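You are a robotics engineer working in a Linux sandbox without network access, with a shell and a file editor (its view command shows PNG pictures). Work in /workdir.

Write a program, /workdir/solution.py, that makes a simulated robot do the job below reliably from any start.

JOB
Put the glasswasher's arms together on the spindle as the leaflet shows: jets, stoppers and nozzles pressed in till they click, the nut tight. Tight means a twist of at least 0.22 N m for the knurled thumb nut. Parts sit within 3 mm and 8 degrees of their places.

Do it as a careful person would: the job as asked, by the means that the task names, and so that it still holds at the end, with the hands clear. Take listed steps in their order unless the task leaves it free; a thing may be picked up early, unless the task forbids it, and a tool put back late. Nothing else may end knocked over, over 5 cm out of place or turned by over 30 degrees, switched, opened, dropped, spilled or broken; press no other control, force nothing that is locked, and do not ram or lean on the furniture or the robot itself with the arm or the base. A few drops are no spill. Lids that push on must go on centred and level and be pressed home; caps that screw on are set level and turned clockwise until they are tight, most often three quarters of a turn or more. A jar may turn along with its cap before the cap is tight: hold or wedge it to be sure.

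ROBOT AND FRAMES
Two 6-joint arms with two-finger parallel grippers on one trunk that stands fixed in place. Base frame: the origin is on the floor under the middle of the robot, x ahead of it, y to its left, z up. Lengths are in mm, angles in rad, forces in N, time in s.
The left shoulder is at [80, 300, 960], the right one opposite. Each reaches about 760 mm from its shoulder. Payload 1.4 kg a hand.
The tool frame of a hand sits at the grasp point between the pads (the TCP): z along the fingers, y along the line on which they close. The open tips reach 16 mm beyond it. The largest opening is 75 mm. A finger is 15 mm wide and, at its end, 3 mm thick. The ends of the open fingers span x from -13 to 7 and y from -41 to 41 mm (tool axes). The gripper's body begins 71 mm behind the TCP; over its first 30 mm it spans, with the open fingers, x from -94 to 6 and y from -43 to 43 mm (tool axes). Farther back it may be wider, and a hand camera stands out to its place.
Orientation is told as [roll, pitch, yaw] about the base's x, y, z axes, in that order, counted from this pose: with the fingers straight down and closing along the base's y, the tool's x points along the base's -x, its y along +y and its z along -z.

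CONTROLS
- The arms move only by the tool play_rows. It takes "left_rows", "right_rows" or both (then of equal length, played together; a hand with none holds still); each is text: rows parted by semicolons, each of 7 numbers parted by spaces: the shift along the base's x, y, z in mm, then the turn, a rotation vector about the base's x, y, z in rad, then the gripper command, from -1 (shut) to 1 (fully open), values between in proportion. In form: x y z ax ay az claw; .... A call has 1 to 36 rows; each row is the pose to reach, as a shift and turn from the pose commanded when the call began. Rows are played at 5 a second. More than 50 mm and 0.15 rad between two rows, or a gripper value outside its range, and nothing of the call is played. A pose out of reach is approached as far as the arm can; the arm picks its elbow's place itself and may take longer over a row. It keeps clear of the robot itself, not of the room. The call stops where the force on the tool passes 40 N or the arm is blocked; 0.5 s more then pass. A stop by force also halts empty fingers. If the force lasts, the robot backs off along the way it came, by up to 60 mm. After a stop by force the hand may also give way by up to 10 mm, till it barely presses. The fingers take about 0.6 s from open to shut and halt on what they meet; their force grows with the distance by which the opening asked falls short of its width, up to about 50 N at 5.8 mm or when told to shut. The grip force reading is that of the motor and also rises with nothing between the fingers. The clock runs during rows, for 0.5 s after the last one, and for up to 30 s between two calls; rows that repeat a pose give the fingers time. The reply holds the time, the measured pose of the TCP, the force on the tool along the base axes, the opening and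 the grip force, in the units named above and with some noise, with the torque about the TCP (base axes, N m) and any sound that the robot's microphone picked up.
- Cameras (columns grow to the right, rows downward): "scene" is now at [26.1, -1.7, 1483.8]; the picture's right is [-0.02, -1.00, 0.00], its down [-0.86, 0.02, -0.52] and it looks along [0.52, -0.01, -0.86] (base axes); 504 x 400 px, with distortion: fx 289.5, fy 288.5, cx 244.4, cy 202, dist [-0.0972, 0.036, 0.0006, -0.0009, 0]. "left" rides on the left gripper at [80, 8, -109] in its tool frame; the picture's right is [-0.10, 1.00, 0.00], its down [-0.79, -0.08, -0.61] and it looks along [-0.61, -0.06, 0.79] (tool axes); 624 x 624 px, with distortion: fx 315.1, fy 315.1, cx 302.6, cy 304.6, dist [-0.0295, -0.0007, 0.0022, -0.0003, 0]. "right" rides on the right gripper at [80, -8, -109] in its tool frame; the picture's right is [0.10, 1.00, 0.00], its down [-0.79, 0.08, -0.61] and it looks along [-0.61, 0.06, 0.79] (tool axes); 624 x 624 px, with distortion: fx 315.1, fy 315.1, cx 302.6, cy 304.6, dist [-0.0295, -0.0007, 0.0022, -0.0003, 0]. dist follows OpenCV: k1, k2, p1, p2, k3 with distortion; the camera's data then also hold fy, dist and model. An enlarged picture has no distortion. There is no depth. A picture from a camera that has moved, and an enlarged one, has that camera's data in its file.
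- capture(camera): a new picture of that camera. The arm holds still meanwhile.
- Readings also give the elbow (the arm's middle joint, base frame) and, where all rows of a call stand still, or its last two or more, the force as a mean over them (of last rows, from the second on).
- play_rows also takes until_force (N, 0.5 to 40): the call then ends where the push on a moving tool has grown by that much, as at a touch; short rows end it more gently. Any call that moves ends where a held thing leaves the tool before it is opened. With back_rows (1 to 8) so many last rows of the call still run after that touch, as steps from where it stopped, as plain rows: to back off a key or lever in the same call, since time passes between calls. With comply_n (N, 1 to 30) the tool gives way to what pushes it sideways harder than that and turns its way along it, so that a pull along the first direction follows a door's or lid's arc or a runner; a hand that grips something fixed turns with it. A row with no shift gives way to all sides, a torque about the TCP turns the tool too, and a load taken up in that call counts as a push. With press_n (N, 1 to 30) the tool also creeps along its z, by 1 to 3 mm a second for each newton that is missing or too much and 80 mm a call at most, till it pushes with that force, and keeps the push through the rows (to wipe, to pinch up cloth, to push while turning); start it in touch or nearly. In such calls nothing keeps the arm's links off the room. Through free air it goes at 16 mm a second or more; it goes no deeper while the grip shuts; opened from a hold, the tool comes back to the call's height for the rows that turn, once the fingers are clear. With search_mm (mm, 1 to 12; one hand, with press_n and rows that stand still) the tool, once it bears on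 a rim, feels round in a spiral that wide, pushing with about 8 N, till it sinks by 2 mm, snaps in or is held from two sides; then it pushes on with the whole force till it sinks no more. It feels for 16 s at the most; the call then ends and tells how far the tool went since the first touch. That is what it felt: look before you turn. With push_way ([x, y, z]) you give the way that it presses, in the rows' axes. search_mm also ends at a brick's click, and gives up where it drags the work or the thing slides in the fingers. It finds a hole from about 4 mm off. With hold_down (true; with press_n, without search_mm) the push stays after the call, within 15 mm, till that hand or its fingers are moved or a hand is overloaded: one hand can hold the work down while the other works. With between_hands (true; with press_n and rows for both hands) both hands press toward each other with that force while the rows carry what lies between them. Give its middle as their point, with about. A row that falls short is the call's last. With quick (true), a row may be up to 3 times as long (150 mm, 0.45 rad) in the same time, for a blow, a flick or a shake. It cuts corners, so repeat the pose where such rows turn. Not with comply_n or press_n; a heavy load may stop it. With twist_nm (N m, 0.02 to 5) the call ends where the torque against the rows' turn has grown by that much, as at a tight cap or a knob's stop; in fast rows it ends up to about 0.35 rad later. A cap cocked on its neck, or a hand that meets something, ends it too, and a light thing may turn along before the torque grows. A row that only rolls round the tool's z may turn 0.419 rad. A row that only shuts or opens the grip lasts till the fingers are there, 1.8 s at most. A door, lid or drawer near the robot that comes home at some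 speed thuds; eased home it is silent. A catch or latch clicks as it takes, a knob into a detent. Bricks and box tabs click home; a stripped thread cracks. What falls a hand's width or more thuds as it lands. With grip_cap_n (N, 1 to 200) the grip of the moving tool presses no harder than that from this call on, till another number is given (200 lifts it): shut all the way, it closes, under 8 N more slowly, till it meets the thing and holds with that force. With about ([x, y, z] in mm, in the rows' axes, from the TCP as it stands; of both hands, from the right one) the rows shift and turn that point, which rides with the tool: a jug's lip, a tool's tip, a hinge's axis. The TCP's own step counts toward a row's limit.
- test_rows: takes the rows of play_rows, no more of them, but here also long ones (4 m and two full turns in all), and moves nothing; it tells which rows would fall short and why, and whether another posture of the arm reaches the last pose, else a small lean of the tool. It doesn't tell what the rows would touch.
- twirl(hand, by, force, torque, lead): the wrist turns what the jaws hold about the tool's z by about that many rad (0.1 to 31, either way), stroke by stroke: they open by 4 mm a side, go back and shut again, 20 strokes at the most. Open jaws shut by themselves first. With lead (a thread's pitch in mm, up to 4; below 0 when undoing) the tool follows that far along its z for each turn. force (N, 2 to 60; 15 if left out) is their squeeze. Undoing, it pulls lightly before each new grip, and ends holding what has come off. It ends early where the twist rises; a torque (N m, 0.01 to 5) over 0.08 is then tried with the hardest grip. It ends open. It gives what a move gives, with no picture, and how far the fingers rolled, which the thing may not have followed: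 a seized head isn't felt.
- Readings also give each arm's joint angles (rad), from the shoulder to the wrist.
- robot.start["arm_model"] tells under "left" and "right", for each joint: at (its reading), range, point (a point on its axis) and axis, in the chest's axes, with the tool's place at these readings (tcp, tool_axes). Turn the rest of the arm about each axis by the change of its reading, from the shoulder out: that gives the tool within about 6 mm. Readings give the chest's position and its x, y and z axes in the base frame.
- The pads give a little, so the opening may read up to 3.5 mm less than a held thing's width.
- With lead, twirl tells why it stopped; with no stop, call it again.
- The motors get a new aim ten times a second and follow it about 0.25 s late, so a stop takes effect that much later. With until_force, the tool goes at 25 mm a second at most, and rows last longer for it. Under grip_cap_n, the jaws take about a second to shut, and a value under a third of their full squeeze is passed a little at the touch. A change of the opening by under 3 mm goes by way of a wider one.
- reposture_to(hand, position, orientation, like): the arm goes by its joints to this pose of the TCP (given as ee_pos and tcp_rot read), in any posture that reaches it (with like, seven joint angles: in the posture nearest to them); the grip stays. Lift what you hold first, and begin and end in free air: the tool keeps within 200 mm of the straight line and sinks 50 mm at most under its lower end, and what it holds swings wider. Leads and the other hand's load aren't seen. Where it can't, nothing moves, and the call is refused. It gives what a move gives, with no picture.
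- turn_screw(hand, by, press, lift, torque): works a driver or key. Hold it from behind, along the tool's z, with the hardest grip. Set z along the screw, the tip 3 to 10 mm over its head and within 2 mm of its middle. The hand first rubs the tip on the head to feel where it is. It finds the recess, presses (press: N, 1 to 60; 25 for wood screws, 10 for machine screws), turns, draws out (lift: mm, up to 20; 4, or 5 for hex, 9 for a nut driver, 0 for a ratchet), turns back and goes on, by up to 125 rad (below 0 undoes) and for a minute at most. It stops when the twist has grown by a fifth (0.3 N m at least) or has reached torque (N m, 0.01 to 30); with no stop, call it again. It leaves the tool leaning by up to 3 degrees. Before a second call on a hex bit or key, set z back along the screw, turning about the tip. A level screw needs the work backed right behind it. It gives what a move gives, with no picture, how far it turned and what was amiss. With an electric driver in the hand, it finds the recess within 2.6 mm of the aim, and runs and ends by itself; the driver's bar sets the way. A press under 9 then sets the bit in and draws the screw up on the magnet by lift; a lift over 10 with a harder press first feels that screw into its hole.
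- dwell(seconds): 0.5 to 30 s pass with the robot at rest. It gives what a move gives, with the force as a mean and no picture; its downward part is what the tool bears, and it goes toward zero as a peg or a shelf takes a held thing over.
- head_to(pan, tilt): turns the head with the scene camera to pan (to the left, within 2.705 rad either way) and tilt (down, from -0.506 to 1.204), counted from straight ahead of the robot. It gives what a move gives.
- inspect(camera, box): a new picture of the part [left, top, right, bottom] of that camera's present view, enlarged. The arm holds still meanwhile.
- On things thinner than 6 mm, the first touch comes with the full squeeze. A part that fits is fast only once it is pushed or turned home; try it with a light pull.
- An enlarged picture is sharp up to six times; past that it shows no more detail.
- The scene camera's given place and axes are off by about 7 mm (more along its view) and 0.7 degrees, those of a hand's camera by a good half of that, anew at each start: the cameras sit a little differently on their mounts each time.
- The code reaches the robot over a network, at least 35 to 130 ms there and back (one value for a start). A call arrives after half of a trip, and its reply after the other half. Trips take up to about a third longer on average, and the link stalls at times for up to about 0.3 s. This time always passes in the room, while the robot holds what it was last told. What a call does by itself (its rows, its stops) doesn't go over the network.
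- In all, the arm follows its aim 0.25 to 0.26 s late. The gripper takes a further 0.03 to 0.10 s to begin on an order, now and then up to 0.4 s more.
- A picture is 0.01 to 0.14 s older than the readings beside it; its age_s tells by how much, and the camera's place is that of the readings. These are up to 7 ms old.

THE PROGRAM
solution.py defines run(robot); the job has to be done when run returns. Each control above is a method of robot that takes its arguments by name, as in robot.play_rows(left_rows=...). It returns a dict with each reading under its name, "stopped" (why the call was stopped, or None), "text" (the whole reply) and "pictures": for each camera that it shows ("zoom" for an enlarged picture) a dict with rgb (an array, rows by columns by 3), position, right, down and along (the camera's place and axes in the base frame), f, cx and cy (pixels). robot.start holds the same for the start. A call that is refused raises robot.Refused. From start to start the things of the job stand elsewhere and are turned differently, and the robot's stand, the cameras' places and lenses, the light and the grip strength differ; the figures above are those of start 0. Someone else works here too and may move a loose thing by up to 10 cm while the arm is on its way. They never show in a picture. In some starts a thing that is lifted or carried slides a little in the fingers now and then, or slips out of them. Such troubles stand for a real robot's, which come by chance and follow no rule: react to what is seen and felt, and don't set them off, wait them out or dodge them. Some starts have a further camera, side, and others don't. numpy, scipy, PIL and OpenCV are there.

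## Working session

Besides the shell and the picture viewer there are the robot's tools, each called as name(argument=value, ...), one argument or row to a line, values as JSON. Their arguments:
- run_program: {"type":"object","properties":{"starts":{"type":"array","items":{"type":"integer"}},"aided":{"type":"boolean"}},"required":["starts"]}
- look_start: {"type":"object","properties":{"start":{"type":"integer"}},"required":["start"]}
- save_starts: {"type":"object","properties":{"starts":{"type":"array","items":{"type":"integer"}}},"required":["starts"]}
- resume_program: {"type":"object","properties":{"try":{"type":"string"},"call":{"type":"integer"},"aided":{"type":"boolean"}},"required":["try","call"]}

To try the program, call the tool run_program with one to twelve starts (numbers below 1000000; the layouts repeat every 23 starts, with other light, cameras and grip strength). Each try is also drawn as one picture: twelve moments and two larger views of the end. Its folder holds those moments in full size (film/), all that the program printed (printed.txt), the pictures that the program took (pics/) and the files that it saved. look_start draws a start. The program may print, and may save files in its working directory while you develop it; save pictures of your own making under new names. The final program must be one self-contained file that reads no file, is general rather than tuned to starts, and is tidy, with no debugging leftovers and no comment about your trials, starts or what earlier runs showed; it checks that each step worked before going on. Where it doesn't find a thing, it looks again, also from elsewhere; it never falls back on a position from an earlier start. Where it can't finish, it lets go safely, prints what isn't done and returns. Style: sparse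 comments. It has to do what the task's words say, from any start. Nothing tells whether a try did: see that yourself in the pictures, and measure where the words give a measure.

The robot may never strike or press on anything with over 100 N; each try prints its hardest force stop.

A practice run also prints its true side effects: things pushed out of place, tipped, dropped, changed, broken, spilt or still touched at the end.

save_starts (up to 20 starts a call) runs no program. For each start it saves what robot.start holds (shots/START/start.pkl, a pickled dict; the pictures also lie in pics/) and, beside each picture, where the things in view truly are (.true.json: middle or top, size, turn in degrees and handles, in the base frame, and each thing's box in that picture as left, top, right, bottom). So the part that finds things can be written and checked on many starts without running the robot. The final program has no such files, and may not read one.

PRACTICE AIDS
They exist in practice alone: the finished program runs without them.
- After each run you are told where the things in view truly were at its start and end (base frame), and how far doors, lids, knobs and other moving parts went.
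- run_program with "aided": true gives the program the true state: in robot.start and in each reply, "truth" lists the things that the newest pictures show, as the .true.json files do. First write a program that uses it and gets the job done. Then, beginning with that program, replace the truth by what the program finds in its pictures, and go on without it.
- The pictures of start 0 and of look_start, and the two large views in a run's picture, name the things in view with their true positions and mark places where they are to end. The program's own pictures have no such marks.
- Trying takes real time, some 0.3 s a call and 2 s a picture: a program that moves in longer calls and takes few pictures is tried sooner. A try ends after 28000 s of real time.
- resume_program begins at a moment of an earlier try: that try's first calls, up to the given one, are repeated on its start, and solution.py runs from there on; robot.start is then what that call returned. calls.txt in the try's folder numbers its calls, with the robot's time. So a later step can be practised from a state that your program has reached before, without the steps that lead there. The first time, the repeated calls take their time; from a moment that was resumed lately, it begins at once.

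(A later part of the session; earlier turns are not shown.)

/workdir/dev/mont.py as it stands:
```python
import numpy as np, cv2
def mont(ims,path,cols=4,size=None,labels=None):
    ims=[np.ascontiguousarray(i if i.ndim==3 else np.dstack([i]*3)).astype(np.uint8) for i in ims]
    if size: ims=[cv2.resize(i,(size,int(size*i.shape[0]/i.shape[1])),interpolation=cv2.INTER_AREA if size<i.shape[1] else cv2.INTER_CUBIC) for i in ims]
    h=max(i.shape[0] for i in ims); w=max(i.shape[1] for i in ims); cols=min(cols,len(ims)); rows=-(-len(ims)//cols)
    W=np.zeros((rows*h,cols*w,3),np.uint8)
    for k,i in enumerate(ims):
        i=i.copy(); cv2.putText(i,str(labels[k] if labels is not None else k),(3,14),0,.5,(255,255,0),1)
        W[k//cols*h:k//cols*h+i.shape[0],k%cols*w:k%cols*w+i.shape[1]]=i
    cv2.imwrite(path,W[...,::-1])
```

```bash
cd /workdir; cat src/h_scene.py src/i_finding.py src/j_hand.py src/k_plans.py
```

```text
class Thing:
    def __init__(self, kind, pose):
        self.kind, self.pose = kind, pose
        self.fitted = False

    @property
    def middle(self):
        return apply(self.pose, self.kind.centre)

    @property
    def upright(self):
        return tilt_of(self.pose) < 25 * DEG

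    def distance(self, points, within=30.):
        """Each point's distance from the thing, exact only up to within."""
        local = apply(inverse(self.pose), points)
        result = np.full(len(points), within)
        near = np.flatnonzero((np.abs(local - self.kind.centre) < self.kind.half + within).all(1))
        if len(near):
            local = local[near]
            low, high = local.min(0) - within, local.max(0) + within
            for solid in self.kind.solids:
                if (solid.low < high).all() and (solid.high > low).all():
                    result[near] = np.minimum(result[near], solid.distance(local))
        return result


class Scene:
    """What is known of the things on the table."""

    def __init__(self, things=None):
        self.things = [Thing(PLATFORM, np.eye(4))] if things is None else things

    def of(self, *kinds):
        return [thing for thing in self.things if thing.kind in kinds]

    def without(self, *things):
        return Scene([thing for thing in self.things if thing not in things])

    def plus(self, *things):
        return Scene(self.things + list(things))

    def ground(self, points):
        """Height of the table, the stand's plates or the rack under each point."""
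        height = np.full(points.shape[:-1], TABLE)
        for thing in self.of(STAND, RACK):
            local = apply(inverse(thing.pose), points)[..., :2]
            for solid in thing.kind.solids[:2]:
                height[(np.abs(local) < solid.high[:2]).all(-1)] = TABLE + solid.high[2]
        return height

    def clearance(self, points, berth=0., within=15.):
        """The least distance of these points from the table and the things, less their berth."""
        gaps = np.minimum(points[:, 2] - TABLE, within)
        low, high = points.min(0), points.max(0)
        for thing in self.things:
            centre = apply(thing.pose, thing.kind.centre)
            reach = np.abs(thing.pose[:3, :3]) @ thing.kind.half + within
            if (centre - reach < high).all() and (centre + reach > low).all():
                gaps = np.minimum(gaps, thing.distance(points, within))
        return (gaps - berth).min()

    def views(self, pictures, point, radius, most=6):
        """The nearest pictures that show this place, each with what may stand in the way."""
        views = []
        for picture in sorted(pictures, key=lambda p: norm(p.eye - point)):
            depth = picture.local(point)[2]
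            if depth < 40 or not picture.shows(picture.project(point), 8 - max(radius - 25, 0) * picture.f / depth):
                continue
            hiding = [(gripper(picture.opening)[:-2], picture.tool)]
            ray = np.linspace(picture.eye, point, 60)
            hiding += [(thing.kind.solids, thing.pose) for thing in self.things
                       if thing.distance(ray, radius + 6).min() < radius + 5]
            around = point + vec((0, 0, 4), (.6, 0, 0), (-.6, 0, 0), (0, .6, 0), (0, -.6, 0)) * [radius, radius, 1]
            if in_sight(picture, around, hiding).sum() >= 3:
                views.append((picture, hiding))
            if len(views) == most:
                break
        return views


class Overhead:
    """What several pictures agree on, seen from above."""

    CELL = 2.5

    def __init__(self, pictures, low=(240, -780), high=(900, 700)):
        self.pictures = pictures
        self.xs, self.ys = (np.arange(a, b, self.CELL) for a, b in zip(low, high))
        self.grid = np.stack(np.broadcast_arrays(self.xs[:, None], self.ys, TABLE), -1)

    def colours(self, heights, names, hiding=()):
        """For each colour, how much the places at these heights show of it."""
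        points = self.grid.copy()
        points[..., 2] = heights
        total, weights = np.zeros((len(names),) + points.shape[:2]), np.full(points.shape[:2], 1e-4)
        for picture in self.pictures:
            pixels = picture.project(points)
            rays = picture.eye - points
            seen = picture.shows(pixels) & (picture.local(points)[..., 2] > 40)
            seen &= sample(covered(picture, hiding, 3), pixels) == 0
            weight = rays[seen][:, 2] / norm(rays[seen]) ** 2
            rgb = sample(picture.rgb, pixels)[seen]
            weights[seen] += weight
            for layer, name in zip(total, names):
                layer[seen] += weight * likeness(rgb, name, picture.white)
        return dict(zip(names, (total / weights).astype(np.float32)))

    def stencil(self, kind, yaw):
        """Positive on a thing's footprint and negative in a band round it."""
        half = int((kind.radius + 20) / self.CELL)
        inside = np.zeros((2 * half + 1,) * 2, np.uint8)
        solids = [box((0, 45), kind.half[1] * vec(-1, 1), (0, 1), None)] if kind is LEAFLET else kind.solids[:2]
        for solid in solids:
            corners = apply(level((0, 0, 0), yaw), solid.points)[:, 1::-1] / self.CELL + half
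            cv2.fillConvexPoly(inside, cv2.convexHull((corners * 8).round().astype(np.int32)), 1, shift=3)
        distance = cv2.distanceTransform(1 - inside, cv2.DIST_L2, 3) * self.CELL
        band = (distance > 4) & (distance < 15)
        if kind is LEAFLET:
            band[half + 12:] = False
        return (inside / inside.sum() - band / band.sum()).astype(np.float32)

    def places(self, kind, layer, count):
        """The likeliest places of a kind of thing, best first, as level poses."""
        span = {STAND: 90, RACK: 90, LEAFLET: 24}.get(kind, 0 if kind.round else 90)
        yaws = np.arange(-span, span + 1, 3) * DEG
        best, best_yaw = np.full(layer.shape, -1., np.float32), np.zeros(layer.shape)
        for yaw in yaws:
            score = cv2.filter2D(layer, -1, self.stencil(kind, yaw), borderType=cv2.BORDER_CONSTANT)
            best_yaw[score > best] = yaw
            best = np.maximum(best, score)
        peaks = np.argwhere((best == ndimage.maximum_filter(best, 7 if kind.round else 15)) & (best > .12))
        peaks = sorted(map(tuple, peaks), key=lambda cell: -best[cell])[:count]
        return [(level(self.grid[cell], best_yaw[cell]), best[cell]) for cell in peaks]


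def slack(kind, pose, shift, height=.7):
    """How far a thing may lie from this pose of rest: shift, then turn."""
    if not kind.round:
        return vec(shift, shift, height, height / 200, height / 200, .05)
    if abs(pose[2, 2]) < .7:
        return vec(shift, shift, height, .06, .06, .3)
    tilt = .1 if pose[2, 3] > TABLE + 9 and pose[2, 2] > 0 else .01
    return vec(shift, shift, height + 10 * tilt, tilt, tilt, .001)


def rests(kind, place, scene):
    """The poses in which a round part may rest near a place, the usual ones first."""
    under = scene.ground(place[None])[0]
    grounds = sorted(set(scene.ground(place + circle(9, 0))) | {under}, key=lambda ground: abs(ground - under))
    feet = [np.r_[place[:2], ground] for ground in grounds]
    poses = [level(foot - kind.stem * UP) for foot in feet if kind.stem and foot[2] > TABLE + 10]
    poses += [level(foot) for foot in feet]
    if kind.stem or kind is NUT:
        poses.append(frame(turn([np.pi, 0, 0]), feet[0] + kind.height * UP))
    if kind.stem or kind is SLEEVE:
        poses += [level(feet[0] + kind.radius * UP, yaw) @ frame(turn([0, np.pi / 2, 0]), [-kind.height / 2, 0, 0])
                  for yaw in np.arange(0, 360 if kind.stem else 180, 36) * DEG]
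    return poses


def filling(views, kind, pose):
    """Share of the thing's silhouettes that has its colour."""
    points = apply(pose, kind.centre + .7 * (kind.skin[kind.skin[:, 2] > kind.waist[0]] - kind.centre))
    if kind is NUT:
        points = apply(pose, circle(12, kind.height))
    shares = []
    for picture, hiding in views:
        pixels = picture.project(points)
        keep = picture.shows(pixels) & in_sight(picture, points, hiding)
        if keep.any():
            shares.append(likeness(sample(picture.rgb, pixels[keep][None]), kind.colour, picture.white).mean())
    return np.mean(shares) if shares else 0.


def identify(kind, place, scene, pictures, height=.7):
    """The pose of rest near a place that best fits the pictures, and how well it does."""
    if not kind.round:
        views = scene.views(pictures, apply(place, kind.centre), kind.radius * .7, 8)
        return fit_pose(views, kind.solids, place, slack(kind, place, 8, height), (9, 6, 4, 2, 1.5))[:2]
    middle = apply(place, kind.centre)
    views = scene.views(pictures, np.r_[middle[:2], scene.ground(middle[None])[0] + kind.height / 2], kind.radius + 3)
    best, best_share = place, 0.
    for start in rests(kind, middle, scene):
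        if best_share > .8 and abs(start[2, 2]) < .7 <= abs(best[2, 2]):
            break
        spread = slack(kind, start, 4, height)
        pose, share, _ = fit_pose(views, kind.solids, start, spread, (5, 3, 1.5), kind.centre)
        share -= .01 * ((apply(pose, kind.centre) - apply(start, kind.centre))[2] / spread[2]) ** 2
        share -= .04 * (start[2, 2] < .7)
        if share > best_share and filling(views, kind, pose) > .4:
            best, best_share = pose, share
        elif best_share == 0 and abs(start[2, 2]) < .7 and filling(views, kind, pose) < .2:
            break
    return best, best_share


def find_things(scene, overhead, kinds, height=.7):
    """Adds to the scene what it lacks of these kinds, as far as the pictures show it."""
    def add(kind, layer):
        missing = kind.count - len(scene.of(kind))
        found = []
        for place, score in overhead.places(kind, layer, missing + 2 + 2 * kind.round):
            if kind is LEAFLET:
                place = place @ LEAFLET_LEAN
            elif any(thing.distance(place[None, :3, 3] + [0, 0, 22 if thing.kind is RACK else 10])[0] < 2
                     for thing in scene.things):
                continue
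            pose, share = identify(kind, place, scene, overhead.pictures, height)
            found.append((share + score / 2, share, Thing(kind, pose)))
            if sum(share > .5 for _, share, _ in found) >= missing:
                break
        for _, share, thing in sorted(found, key=lambda entry: -entry[0]):
            apart = all(norm(thing.middle - other.middle) > 12 for other in scene.things)
            if share > .25 and apart and len(scene.of(kind)) < kind.count:
                thing.share = share  #dev
                scene.things.append(thing)

    def hiding(supports):
        return [(thing.kind.solids if supports or thing.kind not in (STAND, RACK) else thing.kind.solids[2:], thing.pose)
                for thing in scene.things]

    lacking = [kind for kind in kinds if len(scene.of(kind)) < kind.count]
    for kind in lacking:
        if not kind.round:
            level_of = {STAND: 5, RACK: 20, LEAFLET: 5}.get(kind, 16)
            add(kind, overhead.colours(TABLE + level_of, [kind.colour], hiding(True))[kind.colour])
    for kind in lacking:
        if kind.round:
            heights = scene.ground(overhead.grid) + (17 if kind is NUT else 11)
            add(kind, overhead.colours(heights, [kind.colour], hiding(kind in (NUT, BUSH)))[kind.colour])


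def levelling(scene):
    """The change of frame that sets the things' feet on a level table."""
    feet = np.array([thing.pose[:3, 3] for thing in scene.things
                     if thing.upright and thing.kind not in (LEAFLET, PLATFORM)])
    ground = np.array([TABLE if not thing.kind.round else scene.ground(thing.pose[None, :3, 3])[0]
                       for thing in scene.things if thing.upright and thing.kind not in (LEAFLET, PLATFORM)])
    centre = feet.mean(0)
    basis, off = np.c_[np.ones(len(feet)), (feet - centre)[:, :2]], feet[:, 2] - ground
    plane = vec(np.median(off), 0, 0)
    for tolerance in (4, 2, 1, 1):
        weights = 4 * (ground < TABLE + 10) / (1 + ((basis @ plane - off) / tolerance) ** 2) ** 2
        plane = np.linalg.solve(basis.T * weights @ basis + np.diag([1e-3, 4e4, 4e4]), basis.T @ (weights * off))
    rotation = tip_onto(unit(vec(-plane[1], -plane[2], 1)), UP)
    return frame(rotation, centre - rotation @ centre - plane[0] * UP)


class Hand(Arm):
    """An arm that knows what it holds and keeps clear of the things in the scene."""

    def __init__(self, robot, side):
        super().__init__(robot, side)
        self.held = self.hold = self.lens = None  # hold: the held thing's pose in the tool frame
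        self.home = frame(tool_axes(0, 0), [260, SIDES[side] * 480, 1000])

    def clearance(self, scene, tool, opening, q=None, within=15.):
        points, ways, berth = gripper_skin()
        points = apply(tool, points + opening * ways)
        if q is not None:
            _, axes, joints, _ = self.chain.walk(q)
            wrist = [joints[3], (joints[2] + 3 * joints[3]) / 4, joints[4] + 20 * unit(joints[4] - joints[5])]
            wrist_gap = scene.clearance(np.array(wrist), 50., within + 50)
            return min(wrist_gap, scene.clearance(points, berth, within + 4))
        return scene.clearance(points, berth, within + 4)

    def room_at(self, scene, q, within=25.):
        tool = self.chain.true_tool(q)
        room = self.clearance(scene, tool, self.opening, q, within)
        if self.held:
            room = min(room, scene.clearance(apply(tool @ self.hold, self.held.kind.skin), 0., within))
        return room

    def lifted(self, q, height):
        """Angles for the tool raised to a height, drawn toward the shoulder if need be."""
        pose = self.chain.true_tool(q)
        if pose[2, 3] > height - 5:
            return q
        inward = unit((self.chain.shoulder - pose[:3, 3]) * [1, 1, 0])
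        for back in (0, 15, 35, 60, 90):
            raised = self.chain.reach(moved(pose, (height - pose[2, 3]) * UP + back * inward), .01)
            if raised is not None:
                return raised
        return None

    def is_clear(self, scene, path):
        """Whether a path keeps its distance, which may taper toward both ends."""
        lever = 100 + (self.held.kind.radius if self.held else 0)
        samples = [path[0]]
        for a, b in zip(path, path[1:]):
            step = gap(self.chain.forward(b), self.chain.forward(a))
            length = max(norm(step[:3]) + lever * norm(step[3:]), 250 * np.abs(b - a)[:3].max())
            samples += list(np.linspace(a, b, int(length / 12) + 2)[1:])
        tools = np.array([self.chain.forward(q)[:3, 3] for q in samples])
        first, last = (self.room_at(scene, q) - 1.5 for q in (path[0], path[-1]))
        wanted = np.minimum(16, np.minimum(first + .06 * norm(tools - tools[0]), last + .06 * norm(tools - tools[-1])))
        order = np.argsort(np.arange(len(samples)) % 4, kind="stable")
        return all(self.room_at(scene, samples[k]) >= wanted[k] for k in order)

    def routes(self, goal):
        yield [goal]
        start, end = (self.chain.true_tool(q)[:3, 3] for q in (self.q, goal))
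        for height in (820, 860, 905, 950, 1000):
            up, over = self.lifted(self.q, height), self.lifted(goal, height)
            if up is None or over is None or height < min(start[2], end[2]) + 5:
                continue
            yield [up, over, goal]
            for share in (1., .5, 0.):
                tucked = (up + over) / 2 if share == .5 else (up if share else over).copy()
                tucked[0], tucked[5] = (up[0] + over[0]) / 2, up[5] + (1 - share) * (over[5] - up[5])
                pose = self.chain.true_tool(tucked)
                pose[:3, 3] += 90 * unit((self.chain.shoulder - pose[:3, 3]) * [1, 1, 0])
                if (tucked := self.chain.reach(pose)) is not None:
                    yield [up, tucked, over, goal]

    def travel(self, scene, pose):
        """Goes to a pose by the lowest way that is clear."""
        self.resync()
        goal = self.chain.reach(pose, -.01)
        if goal is None:
            raise Trouble("out of reach")
        scene = scene.without(self.held)
        for route in self.routes(goal):
            if self.is_clear(scene, [self.q, *route]):
                if self.follow(route, 40., pause=True):
                    raise Trouble("stopped on the way")
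                return
        raise Trouble("no clear way")

    def settle_at(self, goal, point=(0, 0, 0), within=.6, tries=4):
        """Nudges till a point of the tool is where it would be at the goal; tells the miss that is left."""
        for _ in range(tries):
            if norm(apply(goal, point) - apply(self.pose, point)) < within:
                break
            self.nudge(goal, point)
        return apply(self.pose, point) - apply(goal, point)

    def look(self, window=None):
        picture = super().look(window)
        if self.lens is not None:
            picture.white = self.lens.white
        return picture

    def camera_at(self, tool):
        """What the camera would be with the tool at this pose."""
        camera = copy(self.lens)
        camera.pose, camera.tool = tool @ inverse(self.lens.tool) @ self.lens.pose, tool
        return camera

    def zoom(self, point, radius):
        camera = self.camera_at(self.pose)
        half = np.clip(radius * camera.f / max(camera.local(point)[2], 1), 52, 300)
        centre = np.clip(camera.project(point), half, camera.size - 1 - half)
        return self.look([int(value) for value in (*(centre - half), *(centre + half))])


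PAD = np.array([(6, 16), (-7, 16), (-18, 1), (-28, -10.5), (6, -10.5)])
HEADINGS = np.arange(-180, 180, 15) * DEG


def pad_point(lean, depth):
    """The point of the tool that lies amid the pads, at a depth above their lowest corner."""
    ahead, up = vec(-np.cos(lean), np.sin(lean)), vec(-np.sin(lean), -np.cos(lean))
    heights = PAD @ up - (PAD @ up).min() - depth
    cuts = [a + (b - a) * p / (p - q)
            for a, b, p, q in zip(PAD, np.roll(PAD, -1, 0), heights, np.roll(heights, -1)) if p * q < 0]
    middle, corner = np.mean(cuts, 0), PAD[heights.argmin()]
    off = (middle - corner) @ ahead
    if abs(lean) > 20 * DEG:
        middle = middle - ahead * (off - np.clip(off, -4, 4))
    return vec(middle[0], 0, middle[1])


def sites(thing):
    """Where a thing can be gripped: point, depth of the fingertips below it, width, headings, cost."""
    kind, pose = thing.kind, thing.pose
    low, high = kind.waist
    if not kind.round:
        along = yaw_of(pose) + vec(0, np.pi)
        width, hub = 2 * kind.solids[0].high[1], kind.solids[1].high[1]
        for x in (hub + 13, 66, 100):
            for side in (-1, 1):
                yield apply(pose, [side * x, 0, 11]), 7.5, width, along, x / 60
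        for skew_angle in vec(0, 12, 24, 33, 42, -12, -24, -33, -42) * DEG:
            yield apply(pose, [0, 0, 12]), 8.5, 2 * hub, along + skew_angle, .8 + skew_angle ** 2
    elif abs(pose[2, 2]) < .7:
        along = np.arctan2(pose[1, 2], pose[0, 2]) + vec(0, np.pi)
        for shift in (0, 2, 3.5):
            yield apply(pose, [0, 0, (low + high) / 2 + shift]), min(kind.radius - 1.8, 6), 2 * kind.radius, along, shift / 5
    else:
        ends = sorted(apply(pose, [(0, 0, low), (0, 0, high)]), key=lambda point: point[2])
        depth = min(high - low - 5, 8)
        yield ends[1] - min(3.3 + (high - low) // 20 * 4, 8) * UP, depth, 2 * kind.radius, HEADINGS, 0.


class Grasp:
    def __init__(self, hand, thing, tool, pinch, width, cost):
        self.hand, self.thing, self.tool, self.pinch, self.width, self.cost = hand, thing, tool, pinch, width, cost
        self.hold = inverse(tool) @ thing.pose
        self.opening = self.lift = None


class Goal:
    """Where a thing is to go. It comes down from rise above there and may be let go up to drop above there."""

    def __init__(self, poses, rise=25., drop=0., spin=False):
        self.poses, self.rise, self.drop, self.spin = poses, rise, drop, spin

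    def tools(self, hold):
        """The tool's poses that would put the held thing there."""
        tools = [pose @ inverse(hold) for pose in self.poses]
        if not self.spin:
            return tools
        centre, tool = self.poses[0][:3, 3], tools[0]
        heading = np.arctan2(-tool[0, 1], tool[1, 1])
        return [level(centre, turned - heading) @ level(-centre) @ tool for turned in HEADINGS]


def posture_cost(hand, tool):
    """How awkward a pose is for the arm; None if it is plainly out of reach."""
    q = hand.chain.angles(tool)
    if q is None or hand.chain.room(q) < -.15:
        return None
    lean = np.arccos(np.clip(-tool[2, 2], -1, 1))
    return (lean / .6) ** 2 * .5 + .3 * q[5] ** 2 + 5 * max(.3 - hand.chain.room(q), 0)


class Planner:
    """Chooses the hand, the grip and the way of putting down."""

    LEANS = vec(0, 12, 22, 30, 38, 45, -12, -22) * DEG
    STEEP = vec(-33, -28, 50) * DEG

    def __init__(self, hands, scene):
        self.hands, self.scene, self.known = hands, scene, {}

    def grasps(self, thing, hand):
        leans = self.LEANS if thing.upright else np.r_[self.LEANS, self.STEEP]
        for point, depth, width, headings, cost in sites(thing):
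            for lean in leans:
                on_pad = pad_point(lean, depth)
                for heading in headings:
                    axes = tool_axes(heading, lean)
                    tool = frame(axes, point - axes @ on_pad)
                    if (awkward := posture_cost(hand, tool)) is not None:
                        yield Grasp(hand, thing, tool, on_pad, width, cost + awkward)

    def hidden(self, hand, scene, tool, point):
        """Whether something stands between the hand's camera and a point."""
        eye = hand.camera_at(tool).eye
        return scene.clearance(np.linspace(eye, point + 22 * unit(eye - point), 30), within=5.) < 2

    def check_grasp(self, grasp):
        """Fills in how the grasp is approached; tells the cost of its tight spots, or None if it cannot be had."""
        hand, tool, kind = grasp.hand, grasp.tool, grasp.thing.kind
        others = self.scene.without(grasp.thing)
        q = hand.chain.reach(tool)
        if q is None:
            return None
        for play in (7, 4.5, 3):
            grasp.opening = grasp.width + 2 * play
            room = hand.clearance(others, tool, grasp.opening, q)
            if room > (1.4 if play > 3 else .7):
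                break
        else:
            return None
        if not kind.round:
            points, ways, _ = gripper_skin()
            shut = apply(inverse(grasp.hold), points + grasp.width * ways)
            beside = [solid for solid in kind.solids[:2] if 2 * solid.high[1] != grasp.width]
            if (hand.clearance(Scene([grasp.thing]), tool, grasp.opening) < .5
                    or any(solid.distance(shut).min() < 1.5 for solid in beside)):
                return None
        for way in (UP, unit(UP - tool[:3, 2]), -tool[:3, 2], unit(UP * .3 - tool[:3, 2] * [1, 1, 0])):
            grasp.lift = 4 * UP + 36 * way
            poses = [moved(tool, grasp.lift * share) for share in (1, .3, .6)]
            if hand.chain.reach(poses[0]) is None:
                continue
            rooms = [min(hand.clearance(others, pose, grasp.opening),
                         others.clearance(apply(pose @ grasp.hold, kind.skin)) + 1) for pose in poses]
            if min(rooms) > min(room, 2) - .3:
                blind = self.hidden(hand, others, poses[0], apply(tool, [0, 0, 10]))
                return (7 - play) / 4 + max(1.8 - room, 0) + max(8 - rooms[0], 0) / 4 + 1.5 * blind + .3 * (way is not UP)
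        return None

    def check_put(self, hand, thing, hold, width, tool, goal):
        """The cost of putting down with this pose of the tool, and the height of letting go; or None."""
        key = (hand.side, id(goal), *(tool[:3] * [50, 50, 50, 2]).round().ravel())
            self.known[key] = None
            others = self.scene.without(thing)
            lowest, tightest = None, 15.
            for height in np.linspace(goal.rise, 0, int(goal.rise / 9) + 1):
                pose = moved(tool, height * UP)
                q = hand.chain.reach(pose)
                room = -1 if q is None else hand.clearance(others, pose, width + 7, q)
                if room < (.4 if height == 0 else 1.5):
                    break
                lowest, tightest = height, min(tightest, room + 5 * (height == 0))
            if lowest is not None and lowest <= goal.drop:
                above = moved(tool, max(goal.rise - 15, 0) * UP)
                blind = self.hidden(hand, others, above, (above @ hold)[:3, 3])
                self.known[key] = lowest / 25 + max(6 - tightest, 0) / 3 + 2 * blind, lowest

    def put(self, hand, thing, hold, width, goal, bound=np.inf):
        """The best (cost, pose of the tool at the goal, height of letting go), or None."""
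        options = [(posture_cost(hand, tool), tool) for tool in goal.tools(hold)]
        best = None
        for cost, tool in sorted((o for o in options if o[0] is not None), key=lambda option: option[0]):
            if cost >= bound:
                break
            checked = self.check_put(hand, thing, hold, width, tool, goal)
            if checked and cost + checked[0] < bound:
                bound = cost + checked[0]
                best = bound, tool, checked[1]
        return best

    def move(self, things, goal, bound=np.inf, shunned=()):
        """The best grasp that takes one of the things to the goal, and its cost; or None."""
        options = [grasp for thing in things for hand in self.hands for grasp in self.grasps(thing, hand)]
        best, puts = None, {}
        for grasp in sorted(options, key=lambda option: option.cost):
            if grasp.cost >= bound:
                break
            cost = grasp.cost + sum(2. for tool in shunned if (np.abs(gap(tool, grasp.tool)) < [8] * 3 + [.4] * 3).all())
            shape = grasp.hold[:3, 2:] if goal.spin else grasp.hold[:3]
            key = (grasp.hand.side, *(shape * ([50, 2] if goal.spin else [50, 50, 50, 2])).round().ravel())
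            if key not in puts:
                puts[key] = self.put(grasp.hand, grasp.thing, grasp.hold, grasp.width, goal, bound - grasp.cost)
            if puts[key] is None or cost + puts[key][0] >= bound:
                continue
            tight = self.check_grasp(grasp)
            if tight is not None and cost + tight + puts[key][0] < bound:
                bound = cost + tight + puts[key][0]
                best = grasp, bound
        return best
```

```bash
cd /workdir; cat src/l_watch.py src/m_handling.py dev/lib.py dev/harness.py dev/dbg.py dev/pick.py dev/t_find.py
```

```text
FIXTURES = [STAND, RACK, LEAFLET]
PARTS = [WASH, RINSE, BLUE, YELLOW, NOZZLE, SLEEVE, BUSH, NUT, STOPPER]
# The left hand's viewpoints (x, y, z, heading and lean in degrees); the right hand's mirror them.
VIEWPOINTS = [(300, 330, 990, 0, -5), (290, 510, 980, 25, 0), (390, 580, 960, 50, 10), (450, 560, 960, -30, 20),
              (500, 480, 950, 10, 22), (520, 330, 960, -5, 20), (470, 400, 920, -75, 30), (380, 300, 930, -100, -10),
              (450, 230, 940, 65, 5), (510, 170, 960, -25, 25), (480, 80, 950, -70, 30), (400, 60, 950, 15, 20),
              (310, 110, 970, -20, -5)]


class Watch:
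    """Both hands, and what their cameras tell of the table."""

    def __init__(self, robot):
        self.hands = [Hand(robot, side) for side in SIDES]
        self.scene = Scene()

    @property
    def stand(self):
        return self.scene.of(STAND)[0]

    def lacking(self, kinds=PARTS):
        return [kind for kind in kinds if len(self.scene.of(kind)) < kind.count]

    def park(self, hand):
        if norm(gap(hand.pose, hand.home)[:3]) > 40:
            hand.travel(self.scene, hand.home)

    def take_turn(self, hand):
        for other in self.hands:
            if other is not hand:
                self.park(other)

    def photograph(self, hand, poses):
        self.take_turn(hand)
        hand.set_opening(75)
        pictures = []
        for pose in poses:
            try:
                hand.travel(self.scene, pose)
            except Trouble:
                continue
            pictures.append(hand.look())
        return pictures

    def tour(self, shift=(0, 0, 0), swing=0):
        """Pictures of the whole table."""
        pictures = []
        for hand in self.hands:
            sign = SIDES[hand.side]
            poses = [frame(tool_axes(sign * (heading + swing) * DEG, lean * DEG), (vec(x, y, z) + shift) * [1, sign, 1])
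                     for x, y, z, heading, lean in VIEWPOINTS]
            pictures += self.photograph(hand, poses)
        return pictures

    def survey(self):
        pictures = self.tour()
        calibration = Calibration({hand.side: hand.chain for hand in self.hands}, pictures)
        calibration.align_pairs()
        calibration.adjust()
        for hand in self.hands:
            own = [picture for picture in pictures if picture.side == hand.side]
            share = fit_fingers(hand.chain, own)
            note("fingers", hand.side, len(own), share, gap(hand.chain.grip, np.eye(4)))  #dev
            white = np.median([gripper_grey(picture) for picture in own], 0)
            for picture in own:
                picture.white, picture.tool = white, picture.tool @ hand.chain.grip
            hand.lens = own[0]
        find_things(self.scene, Overhead(pictures), FIXTURES + PARTS, 3.)
        change = levelling(self.scene)
        note("levelling", apply(change, [500, 0, 740]) - [500, 0, 740], turn_of(change[:3, :3]) / DEG)  #dev
        for hand in self.hands:
            hand.chain.rebase(change)
        for picture in pictures:
            picture.pose, picture.tool = change @ picture.pose, change @ picture.tool
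        for thing in self.scene.things[1:]:
            thing.pose = change @ thing.pose
        for thing in self.scene.things[1:]:
            thing.pose, share = identify(thing.kind, thing.pose, self.scene.without(thing), pictures)
            note("found", thing, share)  #dev
        keep("survey", pictures)  #dev


class Handling(Watch):
    """Picks things up, puts them down and presses them in."""

    def sight(self, picture, thing, radius):
        """A close-up, with all that may hide the thing in it."""
        held = [(hand.held.kind.solids, hand.held.pose) for hand in self.hands if hand.held not in (None, thing)]
        picture = copy(picture)
        picture.blocked = covered(picture, held, int(picture.f / 220))
        ray = np.linspace(picture.eye, thing.middle, 60)
        near = [other for other in self.scene.things
                if other is not thing and other.distance(ray, radius + 6).min() < radius + 5]
        return picture, [(gripper(picture.opening)[:-2], picture.tool)] + [(o.kind.solids, o.pose) for o in near]

    def measure(self, hand, thing, point):
        """Looks closely at a loose thing; tells whether it is still about where it was."""
        kind = thing.kind
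        picture = hand.zoom(point, kind.radius + 14 if kind.round else 70)
        views = [self.sight(picture, thing, kind.radius + 10)]
        pose, share = close_fit(views, kind.solids, thing.pose, slack(kind, thing.pose, 1.5), kind.centre)
        there = share > .55 or share > .3 and (not kind.round or filling(views, kind, pose) > .4)
        note("measure", thing, share, gap(pose, thing.pose)[:3], gap(pose, thing.pose)[3:] / DEG, there)  #dev
        show("measure", picture, (kind.solids, pose), text=f"{share:.2f}")  #dev
        if there:
            thing.pose = pose
        return there

    def measure_hold(self, hand, picture):
        """Finds how the held thing sits in the fingers."""
        thing, tool = hand.held, picture.tool
        kind, thing.pose = thing.kind, tool @ hand.hold
        pinch = apply(inverse(hand.hold), hand.pinch)
        spread = np.kron(np.eye(2), tool[:3, :3]) * vec(1, .4, 1, .02, .08, .02)
        views = [self.sight(picture, thing, kind.radius + 10)]
        pose, share = close_fit(views, kind.solids, thing.pose, spread, pinch)
        change = gap(inverse(tool) @ pose, hand.hold)
        note("hold", kind.name, share, change[:3], change[3:] / DEG)  #dev
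        show("hold", picture, (kind.solids, pose), text=f"{share:.2f}")  #dev
        if share > .3:
            thing.pose, hand.hold = pose, inverse(tool) @ pose
        return share

    def approach(self, hand, tool, point, way, shares, within):
        """Comes to a pose in stages along a way; each stage corrects the one before."""
        for share in shares:
            hand.nudge(moved(tool, share * way), point, 8.)
            note("  stage", share, apply(hand.pose, point) - apply(moved(tool, share * way), point))  #dev
        return hand.settle_at(moved(tool, shares[-1] * way), point, within)

    def pick(self, grasp):
        hand, thing = grasp.hand, grasp.thing
        note("pick", hand.side, thing, grasp.tool, "open", grasp.opening, "lift", grasp.lift)  #dev
        self.take_turn(hand)
        hand.set_opening(grasp.opening)
        hand.travel(self.scene, moved(grasp.tool, grasp.lift))
        before, hand.pinch = thing.pose, grasp.pinch
        site = apply(grasp.tool, grasp.pinch)
        if not self.measure(hand, thing, site):
            raise Missing(thing)
        shift = apply(thing.pose @ inverse(before), site) - site
        tool = moved(grasp.tool, shift)
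        miss = self.approach(hand, tool, grasp.pinch, grasp.lift, (.55, .2, 0), 1.3)
        note("  at grasp", miss, gap(hand.pose, tool)[3:] / DEG)  #dev
        self.measure(hand, thing, site)
        hand.set_opening(0)
        note("  closed", hand.opening, hand.reply[hand.side + "_finger_force"], "width", grasp.width)  #dev
        if not grasp.width - 5 < hand.opening < grasp.width + 2:
            hand.set_opening(grasp.opening)
            hand.glide(moved(tool, grasp.lift))
            raise Missing(thing)
        hand.held, hand.width, hand.hold = thing, grasp.width, inverse(hand.pose) @ thing.pose
        if thing.kind.round:
            hand.hold[1, 3] -= apply(hand.hold, [0, 0, np.mean(thing.kind.waist)])[1]
        hand.follow(hand.line(moved(hand.pose, 4 * UP)) + hand.line(moved(tool, grasp.lift), moved(tool, 4 * UP)), 12.)
        self.measure_hold(hand, hand.zoom(apply(hand.pose, hand.pinch), thing.kind.radius + 14 if thing.kind.round else 70))

    def let_go(self, hand, rise):
        thing = hand.held
        thing.pose = hand.pose @ hand.hold
        hand.set_opening(hand.width + 7)
        hand.held = None
        hand.glide(moved(hand.pose, rise * UP), 12.)

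    def carry(self, hand, goal):
        """Brings the held thing over its goal; tells the pose it is to have there and how high it is let go."""
        plan = Planner(self.hands, self.scene).put(hand, hand.held, hand.hold, hand.width, goal)
        if plan is None:
            raise Trouble("no way to put it down")
        _, tool, drop = plan
        note("carry", tool, "drop", drop)  #dev
        hand.travel(self.scene, moved(tool, goal.rise * UP))
        return tool @ hand.hold, drop

    def lower(self, hand, pose, height, step=4., **options):
        """Takes the held thing to a height over a pose; tells where its foot then is from that pose."""
        tool, foot = moved(pose @ inverse(hand.hold), height * UP), hand.hold[:3, 3]
        path = hand.line(tool)[:-1] + [hand.near_angles(tool, foot)]
        if hand.follow(path, step, **options):
            raise Trouble("stopped")
        off = apply(hand.pose, foot) - pose[:3, 3]
        note("  lower", height, off, gap(hand.pose @ hand.hold, pose)[3:] / DEG, "F", hand.force)  #dev
        return off

    def aim(self, hand, host, solids, point):
        """Looks at the held thing and a point of its host together; tells how far off this camera sees that point."""
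        thing = hand.held
        thing.pose = hand.pose @ hand.hold
        ends = [point, apply(thing.pose, [0, 0, thing.kind.height])]
        picture = hand.zoom(np.mean(ends, 0), norm(ends[0] - ends[1]) / 2 + 12 if thing.kind.round else 70)
        self.measure_hold(hand, picture)
        seen, share = close_fit([self.sight(picture, host, 200)], solids, host.pose, vec(1, 1, .7, .002, .002, .004),
                                apply(inverse(host.pose), point))
        shift = apply(seen @ inverse(host.pose), point) - point
        note("aim", share, shift)  #dev
        show("aim", picture, (solids, seen), (thing.kind.solids, thing.pose), text=f"{share:.2f}")  #dev
        return shift * (share > .3)

    def enter(self, hand, pose, mouth, host, solids, within):
        """Gets the held thing's foot past the mouth, which lies that high over its pose; tells the pose as seen."""
        point, shift = pose[:3, 3] + mouth * UP, np.zeros(3)
        slant = hand.swing(point)[:, 1]
        slant = slant / slant[2] - UP
        for attempt in range(7):
            for height in (14, 7):
                self.lower(hand, moved(pose, shift + height * slant), mouth + height, 6.)
            shift = self.aim(hand, host, solids, point)
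            seen, foot = moved(pose, shift), hand.hold[:3, 3]
            target = point + shift + (attempt > 1) * circle(1.5, 0, count=5)[attempt % 5]
            hand.line_up(foot, target - UP, within)
            hand.swing_by(foot, target[2] - 6 - apply(hand.pose, foot)[2], free=False)
            note("  swung", apply(hand.pose, foot) - point - shift, "F", hand.force)  #dev
            for give in (5, 14, None):
                if apply(hand.pose, foot)[2] < target[2] - 3.5 or "snap" in hand.heard:
                    return seen
                if give:
                    hand.push(moved(seen, target - seen[:3, 3] - 5 * UP) @ inverse(hand.hold), foot, give / hand.give(foot))
                    note("  pushed", give / hand.give(foot), apply(hand.pose, foot) - point - shift, "F", hand.force)  #dev
            self.aim(hand, host, solids, point)  #dev
            hand.relax()
        raise Trouble("it does not go in")

    def thread_on(self, hand, goal):
        """Lowers a ring or an arm's hub down the spindle."""
        pose, drop = self.carry(hand, goal)
        mouth = apply(self.stand.pose, SPINDLE_TOP * UP)[2] - pose[2, 3]
        pose = self.enter(hand, pose, mouth, self.stand, STAND.solids[3:5], 1.2)
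        if mouth > drop + 30:
            self.lower(hand, pose, drop + 15, 10., free=False)
        off = self.lower(hand, pose, drop - 2, free=False)
        thing = hand.held
        self.let_go(hand, goal.rise - drop - 8)
        thing.pose, thing.fitted = pose, True
        return off[2] - drop

    def plug_in(self, hand, goal, host):
        pose, _ = self.carry(hand, goal)
        thing = hand.held
        ring = copy(min(host.kind.solids, key=lambda solid: norm(apply(host.pose, solid.centre) - pose[:3, 3])))
        ring.colour = ""
        pose = self.enter(hand, pose, thing.kind.stem, host, [ring], .8)
        for force in (5, 10, 16):
            if "snap" in hand.heard:
                break
            hand.push(pose @ inverse(hand.hold), hand.hold[:3, 3], force)
            note("  push", force, (hand.pose @ hand.hold)[:3, 3] - pose[:3, 3], hand.force)  #dev
        hand.relax()
        note("  relaxed", (hand.pose @ hand.hold)[:3, 3] - pose[:3, 3], hand.force)  #dev
        self.let_go(hand, goal.rise)
        thing.pose, thing.fitted = pose, True
        self.measure(hand, thing, thing.middle)
import glob,pickle,sys,os,time
sys.path.insert(0,'/workdir/dev')
for _f in sorted(glob.glob('/workdir/src/*.py')): exec(compile(open(_f).read(),_f,'exec'))
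from mont import mont
np.set_printoptions(precision=2,suppress=True,linewidth=200)
def load_old(path):
    L=pickle.load(open(path+'/log.pkl','rb')); am=L[0]['read']['arm_model']
    chains={h:Chain(am[h],vec(0,0,960)) for h in SIDES}; P=[]; qp={h:np.array(am[h]['at'])[JOINTS] for h in SIDES}; pl={h:np.zeros(6) for h in SIDES}
    for l in L:
        h=l['hand']; q=np.array(l['read'][h+'_joint angles'])[JOINTS]
        pl[h]=np.clip(pl[h]+(q-qp[h])/.004,-1,1); qp[h]=q
        p=Picture(l['pic'],h,q,pl[h],l['read'][h+'_opening']); p.tag=l['tag']; chains[h].place(p); P.append(p)
    truth=list({(t['name'],tuple(t['centre'])):t for l in L for t in l['read'].get('truth',[])}.values())
    return chains,P,truth
def revive(ds):
    out=[]
    for d in ds:
        p=Picture.__new__(Picture); p.__dict__.update(d); out.append(p)
    return out
def loadP(path): return revive(pickle.load(open(path,'rb')))
def flip(im): return np.ascontiguousarray(im[::-1,::-1])
def draw(im,p,solids,pose,hidden=(),col=(0,255,0),k=1,spacing=3):
    pts,_,_=outline(p,solids,pose,hidden,spacing)
    for u in p.project(apply(pose,pts)): cv2.circle(im,tuple(((u+.5)*k*16-8).round().astype(int)),10,col,-1,cv2.LINE_AA,4)
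    return im
def gam(im,g=.6): return (255*(im/255.)**g).astype(np.uint8)
def load_run(path):
    S=pickle.load(open(path+'/S.pkl','rb')); am=S['start']['arm_model']
    chains={h:Chain(am[h],np.array(S['start']['chest position'])) for h in SIDES}
    P=loadP(path+'/P.pkl')
    truth=list({(t['name'],tuple(np.round(t['centre']))):t for t in S['truth']}.values())
    return chains,P,truth
exec(compile(open('/workdir/dev/harness.py').read(),'/workdir/dev/harness.py','exec'))
# dev harness: logging, call counting, checkpoints
import hashlib,io,traceback
LAGS=[]; LOG=[None]; SPY=[None]; COUNT=[0]
def fmt(x):
    if isinstance(x,Thing): return f"{x.kind.name}@{x.pose[:3,3].round(1)} yaw{yaw_of(x.pose)/DEG:.1f} tilt{tilt_of(x.pose)/DEG:.1f}"
    if isinstance(x,np.ndarray) and x.shape==(4,4):
        return f"T{x[:3,3].round(1)} h{np.arctan2(-x[0,1],x[1,1])/DEG:.0f} l{np.arctan2(-x[2,0],-x[2,2])/DEG:.0f}"
    if isinstance(x,(float,np.floating)): return f"{x:.2f}"
    return str(x)
def note(*a):
    line=f"[{SPY[0].n if SPY[0] else 0} c{time.process_time():.0f}] "+" ".join(map(fmt,a))
    if LOG[0]: print(line,file=LOG[0],flush=True)
    else: print(line)
class Spy:
    def __init__(s,robot,n=0): s.r=robot; s.n=n; s.start=robot.start; s.Refused=robot.Refused; s.last=None
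    def __getattr__(s,name):
        f=getattr(s.r,name)
        def g(**k):
            try: out=f(**k)
            except s.Refused as e:
                note('REFUSED',name,e); raise
            s.n+=1
            if 'truth' in out: s.truth=out['truth']
            if name not in('capture','inspect'):
                odd={k:v for k,v in out.items() if not k.startswith(('left_','right_','chest','head')) and k not in('t','text','pictures','truth') and v and 'joints allow' not in k and k!='stops so far'}
                if odd: note('  reply',name,odd)
                s.last=out
            return out
        return g
def _names(): return {id(v):k for k,v in globals().items() if isinstance(v,(type,Kind)) and (isinstance(v,Kind) or v.__module__ in('builtins',globals().get('__name__')) and k[0].isupper())}
class _P(pickle.Pickler):
    def persistent_id(s,o):
        if isinstance(o,Spy): return ('robot',)
        if id(o) in s.names: return ('name',s.names[id(o)])
        if isinstance(o,np.ndarray) and o.dtype==np.uint8 and o.size>1e5:
            f=os.path.abspath('arr/'+hashlib.md5(o.tobytes()).hexdigest()+'.png'); os.makedirs('arr',exist_ok=True)
            if not os.path.exists(f): cv2.imwrite(f,o,[cv2.IMWRITE_PNG_COMPRESSION,1])
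            return ('arr',f)
class _U(pickle.Unpickler):
    def persistent_load(s,p):
        return SPY[0] if p[0]=='robot' else globals()[p[1]] if p[0]=='name' else cv2.imread(p[1])
def keep(tag,obj):
    if not LOG[0]: return
    os.makedirs('keep',exist_ok=True); p=_P(open(f'keep/{SPY[0].n:04d}_{tag}.pkl','wb')); p.names=_names(); p.dump(obj)
def fetch(path): return _U(open(sorted(glob.glob(path))[-1],'rb')).load()
def show(tag,picture,*things,text=''):
    if not LOG[0]: return
    im=gam(picture.rgb,.7).copy()
    for k,(solids,pose) in enumerate(things): draw(im,picture,solids,pose,[(gripper(picture.opening)[:-2],picture.tool)],[(0,255,0),(255,0,255),(0,255,255)][k%3],spacing=7)
    im=flip(im); cv2.putText(im,f'{SPY[0].n} {tag} {text}',(4,18),0,.6,(255,255,0),2)
    os.makedirs('dbg',exist_ok=True); COUNT[0]+=1; cv2.imwrite(f'dbg/{SPY[0].n:04d}_{COUNT[0]%100:02d}_{tag}.jpg',im[...,::-1])
def begin(robot,checkpoint=None):
    LOG[0]=open('log.txt','w'); n=int(os.path.basename(sorted(glob.glob(checkpoint))[-1])[:4]) if checkpoint else 0
    SPY[0]=Spy(robot,n)
    return fetch(checkpoint) if checkpoint else SPY[0]
def upgrade(w):
    for h in w.hands:
        d=h.__dict__
        if 'q' in d: d['motors']=d.pop('q'); d['play']=d.pop('way'); d['heard']=''
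        d.setdefault('bend',0.)
    return w
import sys,glob,cv2
sys.path.insert(0,'/workdir/dev')
from mont import mont
run=sys.argv[1]; lo=int(sys.argv[2]) if len(sys.argv)>2 else 0; hi=int(sys.argv[3]) if len(sys.argv)>3 else 9999; pat=sys.argv[4] if len(sys.argv)>4 else ''
size=int(sys.argv[5]) if len(sys.argv)>5 else 400
fs=[f for f in sorted(glob.glob(f'/workdir/runs/{run}*/dbg/*{pat}*.jpg')) if lo<=int(f.split('/')[-1][:4])<=hi][:24]
mont([cv2.imread(f)[...,::-1] for f in fs],'/tmp/m.png',cols=1600//size,size=size,labels=['']*len(fs))
import glob,cv2,sys
sys.path.insert(0,'/workdir/dev')
from mont import mont
run=sys.argv[1]; size=int(sys.argv[2])
fs=[sorted(glob.glob(f'/workdir/runs/{run}*/dbg/{w}*'))[-1] for w in sys.argv[3:]]
mont([cv2.imread(f)[...,::-1] for f in fs],'/tmp/m.png',cols=1600//size,size=size,labels=['']*len(fs))
exec(open('/workdir/dev/lib.py').read())
ALL=[STAND,RACK,LEAFLET,WASH,RINSE,BLUE,YELLOW,NOZZLE,SLEEVE,BUSH,NUT,STOPPER]
NAMES={'plastic wash arm':WASH,'spacer sleeve':SLEEVE,'steel rinse arm':RINSE,'bearing bush':BUSH,'knurled thumb nut':NUT,'yellow wash jet':YELLOW,'blue wash jet':BLUE,'end stopper':STOPPER,'red rinse nozzle':NOZZLE}
def calibrated(path):
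    f=path+'/cal.pkl'
    chains,P,truth=load_run(path)
    if not os.path.exists(f):
        S=[p for p in P if p.tag=='survey']
        c=Calibration(chains,S); c.align_pairs(); c.adjust()
        for h in chains:
            own=[p for p in S if p.side==h]; fit_fingers(chains[h],own)
            w=np.median([gripper_grey(p) for p in own],0)
            for p in own: p.white=w; p.tool=p.tool@chains[h].grip
        pickle.dump(({h:c.__dict__ for h,c in chains.items()},[p.__dict__ for p in S]),open(f,'wb'))
    cs,S=pickle.load(open(f,'rb'))
    for h in chains: chains[h].__dict__.update(cs[h])
    return chains,revive(S),truth
if __name__=='__main__':
  for path in sys.argv[1:]:
    chains,S,truth=calibrated(path)
    t=time.process_time(); scene=Scene(); find_things(scene,Overhead(S),ALL,3.); L=levelling(scene)
    print(path,'cpu',round(time.process_time()-t,1),'level',(apply(L,[500,0,740])-[500,0,740]),turn_of(L[:3,:3])/DEG)
    for th in scene.things[1:]: th.pose=L@th.pose
    for p in S: p.pose=L@p.pose; p.tool=L@p.tool
    for th in scene.things[1:]:
        th.pose,th.share=identify(th.kind,th.pose,scene.without(th),S)
        c=[t for t in truth if NAMES.get(t['name']) is th.kind]; c=min(c,key=lambda t:norm(t['centre']-th.middle)) if c else None
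        print(f'{th.kind.name:11s}',th.pose[:3,3].round(1),'yaw',round(yaw_of(th.pose)/DEG,1),'tilt',round(tilt_of(th.pose)/DEG),'share',round(th.share,2),(th.middle-c['centre']).round(1) if c else '',c['tilt'] if c else '')
    print(round(time.process_time()-t,1),'missing',[(k.name,k.count-len(scene.of(k))) for k in ALL if len(scene.of(k))<k.count])
```

```bash
cd /workdir; cat runs/026_start0/log.txt | cut -c1-200; python dev/dbg.py 026 0 9999 '' 400
```

```text
[242 c2] pick left rinse arm@[626.2 363.3 739.2] yaw77.4 tilt0.4 T[622.  357.7 759. ] h53 l38 open 48.00 lift [ 0.  0. 40.]
[245 c4] measure rinse arm@[626.2 363.3 739.2] yaw77.4 tilt0.4 0.55 [ 0.42 -0.26 -0.69] [ 0.   -0.   -0.16] True
[246 c4]   stage 0.55 [-0.73 -0.28 -1.61]
[247 c4]   stage 0.20 [ 1.78 -0.29  1.63]
[248 c4]   stage 0 [ 2.56 -0.25  2.97]
[249 c4]   at grasp [ 0.76 -0.28  0.54] [-0.29 -0.1  -0.29]
[250 c5] measure rinse arm@[626.6 363.  738.5] yaw77.3 tilt0.4 0.67 [-0.36  1.97  0.47] [ 0.03 -0.02  0.33] True
[251 c5]   closed 33.10 50.20 width 34.00
[253 c7] hold rinse arm 0.65 [ 0.76 -0.37 -0.48] [-0.39  0.19 -0.23]
[253 c7] carry T[536.4 -42.8 842.5] h-25 l37 drop 0.00
[255 c8]   lower 60.50 [-2.35  3.82 53.32] [0.7  1.28 0.19] F [-3.91  2.69 -1.96]
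[256 c8]   lower 53.50 [-3.03  4.2  46.66] [0.63 1.22 0.18] F [ 4.75 -3.22 -1.37]
[257 c9] hold rinse arm 0.62 [-1.12 -0.37  0.52] [ 0.08 -0.33  0.43]
[257 c9] aim 0.85 [0.46 0.79 0.02]
[257 c9]     line_up [ 0.48  0.   -2.66] height 1.38
[258 c9]     line_up [ 0.48  0.   -2.99] height 0.59
[259 c9]     line_up [0.49 0.   1.47] height 6.75
[260 c9]     line_up [ 0.48  0.   -2.29] height 1.55
[261 c9]     line_up [ 0.55  0.   -1.5 ] height 0.17
[262 c9]   swung [-0.98  1.5  -5.04] F [-0.4  0.8 -0.8]
[263 c9]   lower 15.00 [-0.44  0.42 13.44] [ 0.08  0.18 -0.1 ] F [ 0.39 -0.28 -0.31]
[264 c9]   lower -2.00 [ 0.67 -0.06 -0.45] [-0.21 -0.24 -0.03] F [ 0.13 -0.3   2.64]
[266 c10] left -0.45
[267 c11] measure rinse arm@[544.4 -44.5 823.4] yaw0.3 tilt0.1 0.66 [ 0.39  0.05 -0.28] [-0.02  0.04 -0.23] True
[267 c12] pick left bush@[507.4 377.3 739.8] yaw0.0 tilt0.0 T[501.  375.6 758.4] h15 l38 open 46.00 lift [ 0.  0. 40.]
[270 c13] measure bush@[507.4 377.3 739.8] yaw0.0 tilt0.0 0.74 [-1.46  0.42 -0.15] [0.01 0.16 0.  ] True
[271 c13]   stage 0.55 [3.02 1.13 1.27]
[272 c13]   stage 0.20 [ 0.06  0.46 -0.56]
[273 c13]   stage 0 [7.77 0.82 5.82]
[276 c13]   at grasp [ 0.16  0.3  -0.03] [ 0.1  -0.13  0.23]
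[277 c14] measure bush@[505.9 377.7 739.6] yaw0.0 tilt0.2 0.68 [0.89 0.75 0.13] [-0.14  0.03 -0.  ] True
[278 c14]   closed 30.30 49.80 width 32.00
[280 c15] hold bush 0.78 [ 0.54  0.02 -0.  ] [ 0.09  0.02 -0.09]
[280 c15] carry T[537.6 -41.8 859.9] h-30 l38 drop 0.00
[282 c15]   lower 42.50 [-0.23  1.7  44.02] [ 0.26 -0.14  0.51] F [-0.13  0.61  1.23]
[283 c15]   lower 35.50 [-0.07  0.26 37.31] [ 0.23 -0.19  0.4 ] F [-0.01 -0.12  1.08]
[284 c16] hold bush 0.66 [-0.13  0.19 -0.46] [-0.02  0.49  0.01]
[284 c16] aim 0.90 [ 0.02  0.66 -0.51]
[284 c16]     line_up [-0.18  0.   -0.45] height 10.76
[285 c16]   swung [-0.81  0.39 -3.47] F [-1.1  0.6  0.4]
[286 c16]   pushed 0.69 [-1.77  1.16 -9.31] F [ 4.5  -3.4  -0.21]
[287 c16]   lower -2.00 [-0.09  0.03  0.26] [ 0.14 -0.29  0.31] F [ 0.46 -0.1   1.26]
[289 c17] left 0.26
[290 c17] measure bush@[544.  -44.6 840.9] yaw-45.2 tilt0.1 0.63 [ 0.45 -0.25  1.11] [ 0.16  0.41 -0.  ] True
[290 c17] pick right nut@[ 636.6 -152.1  740.4] yaw-0.0 tilt0.2 T[ 630.5 -153.7  763.9] h15 l30 open 48.60 lift [ 0.  0. 40.]
[294 c19] measure nut@[ 636.6 -152.1  740.4] yaw-0.0 tilt0.2 0.79 [-0.78 -0.01  0.8 ] [ 0.2  -0.63 -0.  ] True
[295 c19]   stage 0.55 [1.7  0.49 3.46]
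[296 c19]   stage 0.20 [-1.1  -0.32 -0.43]
[297 c19]   stage 0 [-2.24 -0.65 -2.3 ]
[298 c19]   at grasp [-0.11 -0.11 -0.71] [ 0.23 -0.02  0.19]
[299 c19] measure nut@[ 635.8 -152.1  741.2] yaw-0.0 tilt0.9 0.83 [-0.45 -0.22  0.  ] [ 0.12 -0.25 -0.  ] True
[300 c19]   closed 33.80 49.80 width 34.60
[302 c19] hold nut 0.84 [-0.18  0.37  0.12] [-0.03  0.02  0.04]
[302 c19] carry T[539.2 -48.5 883. ] h30 l29 drop 0.00
```

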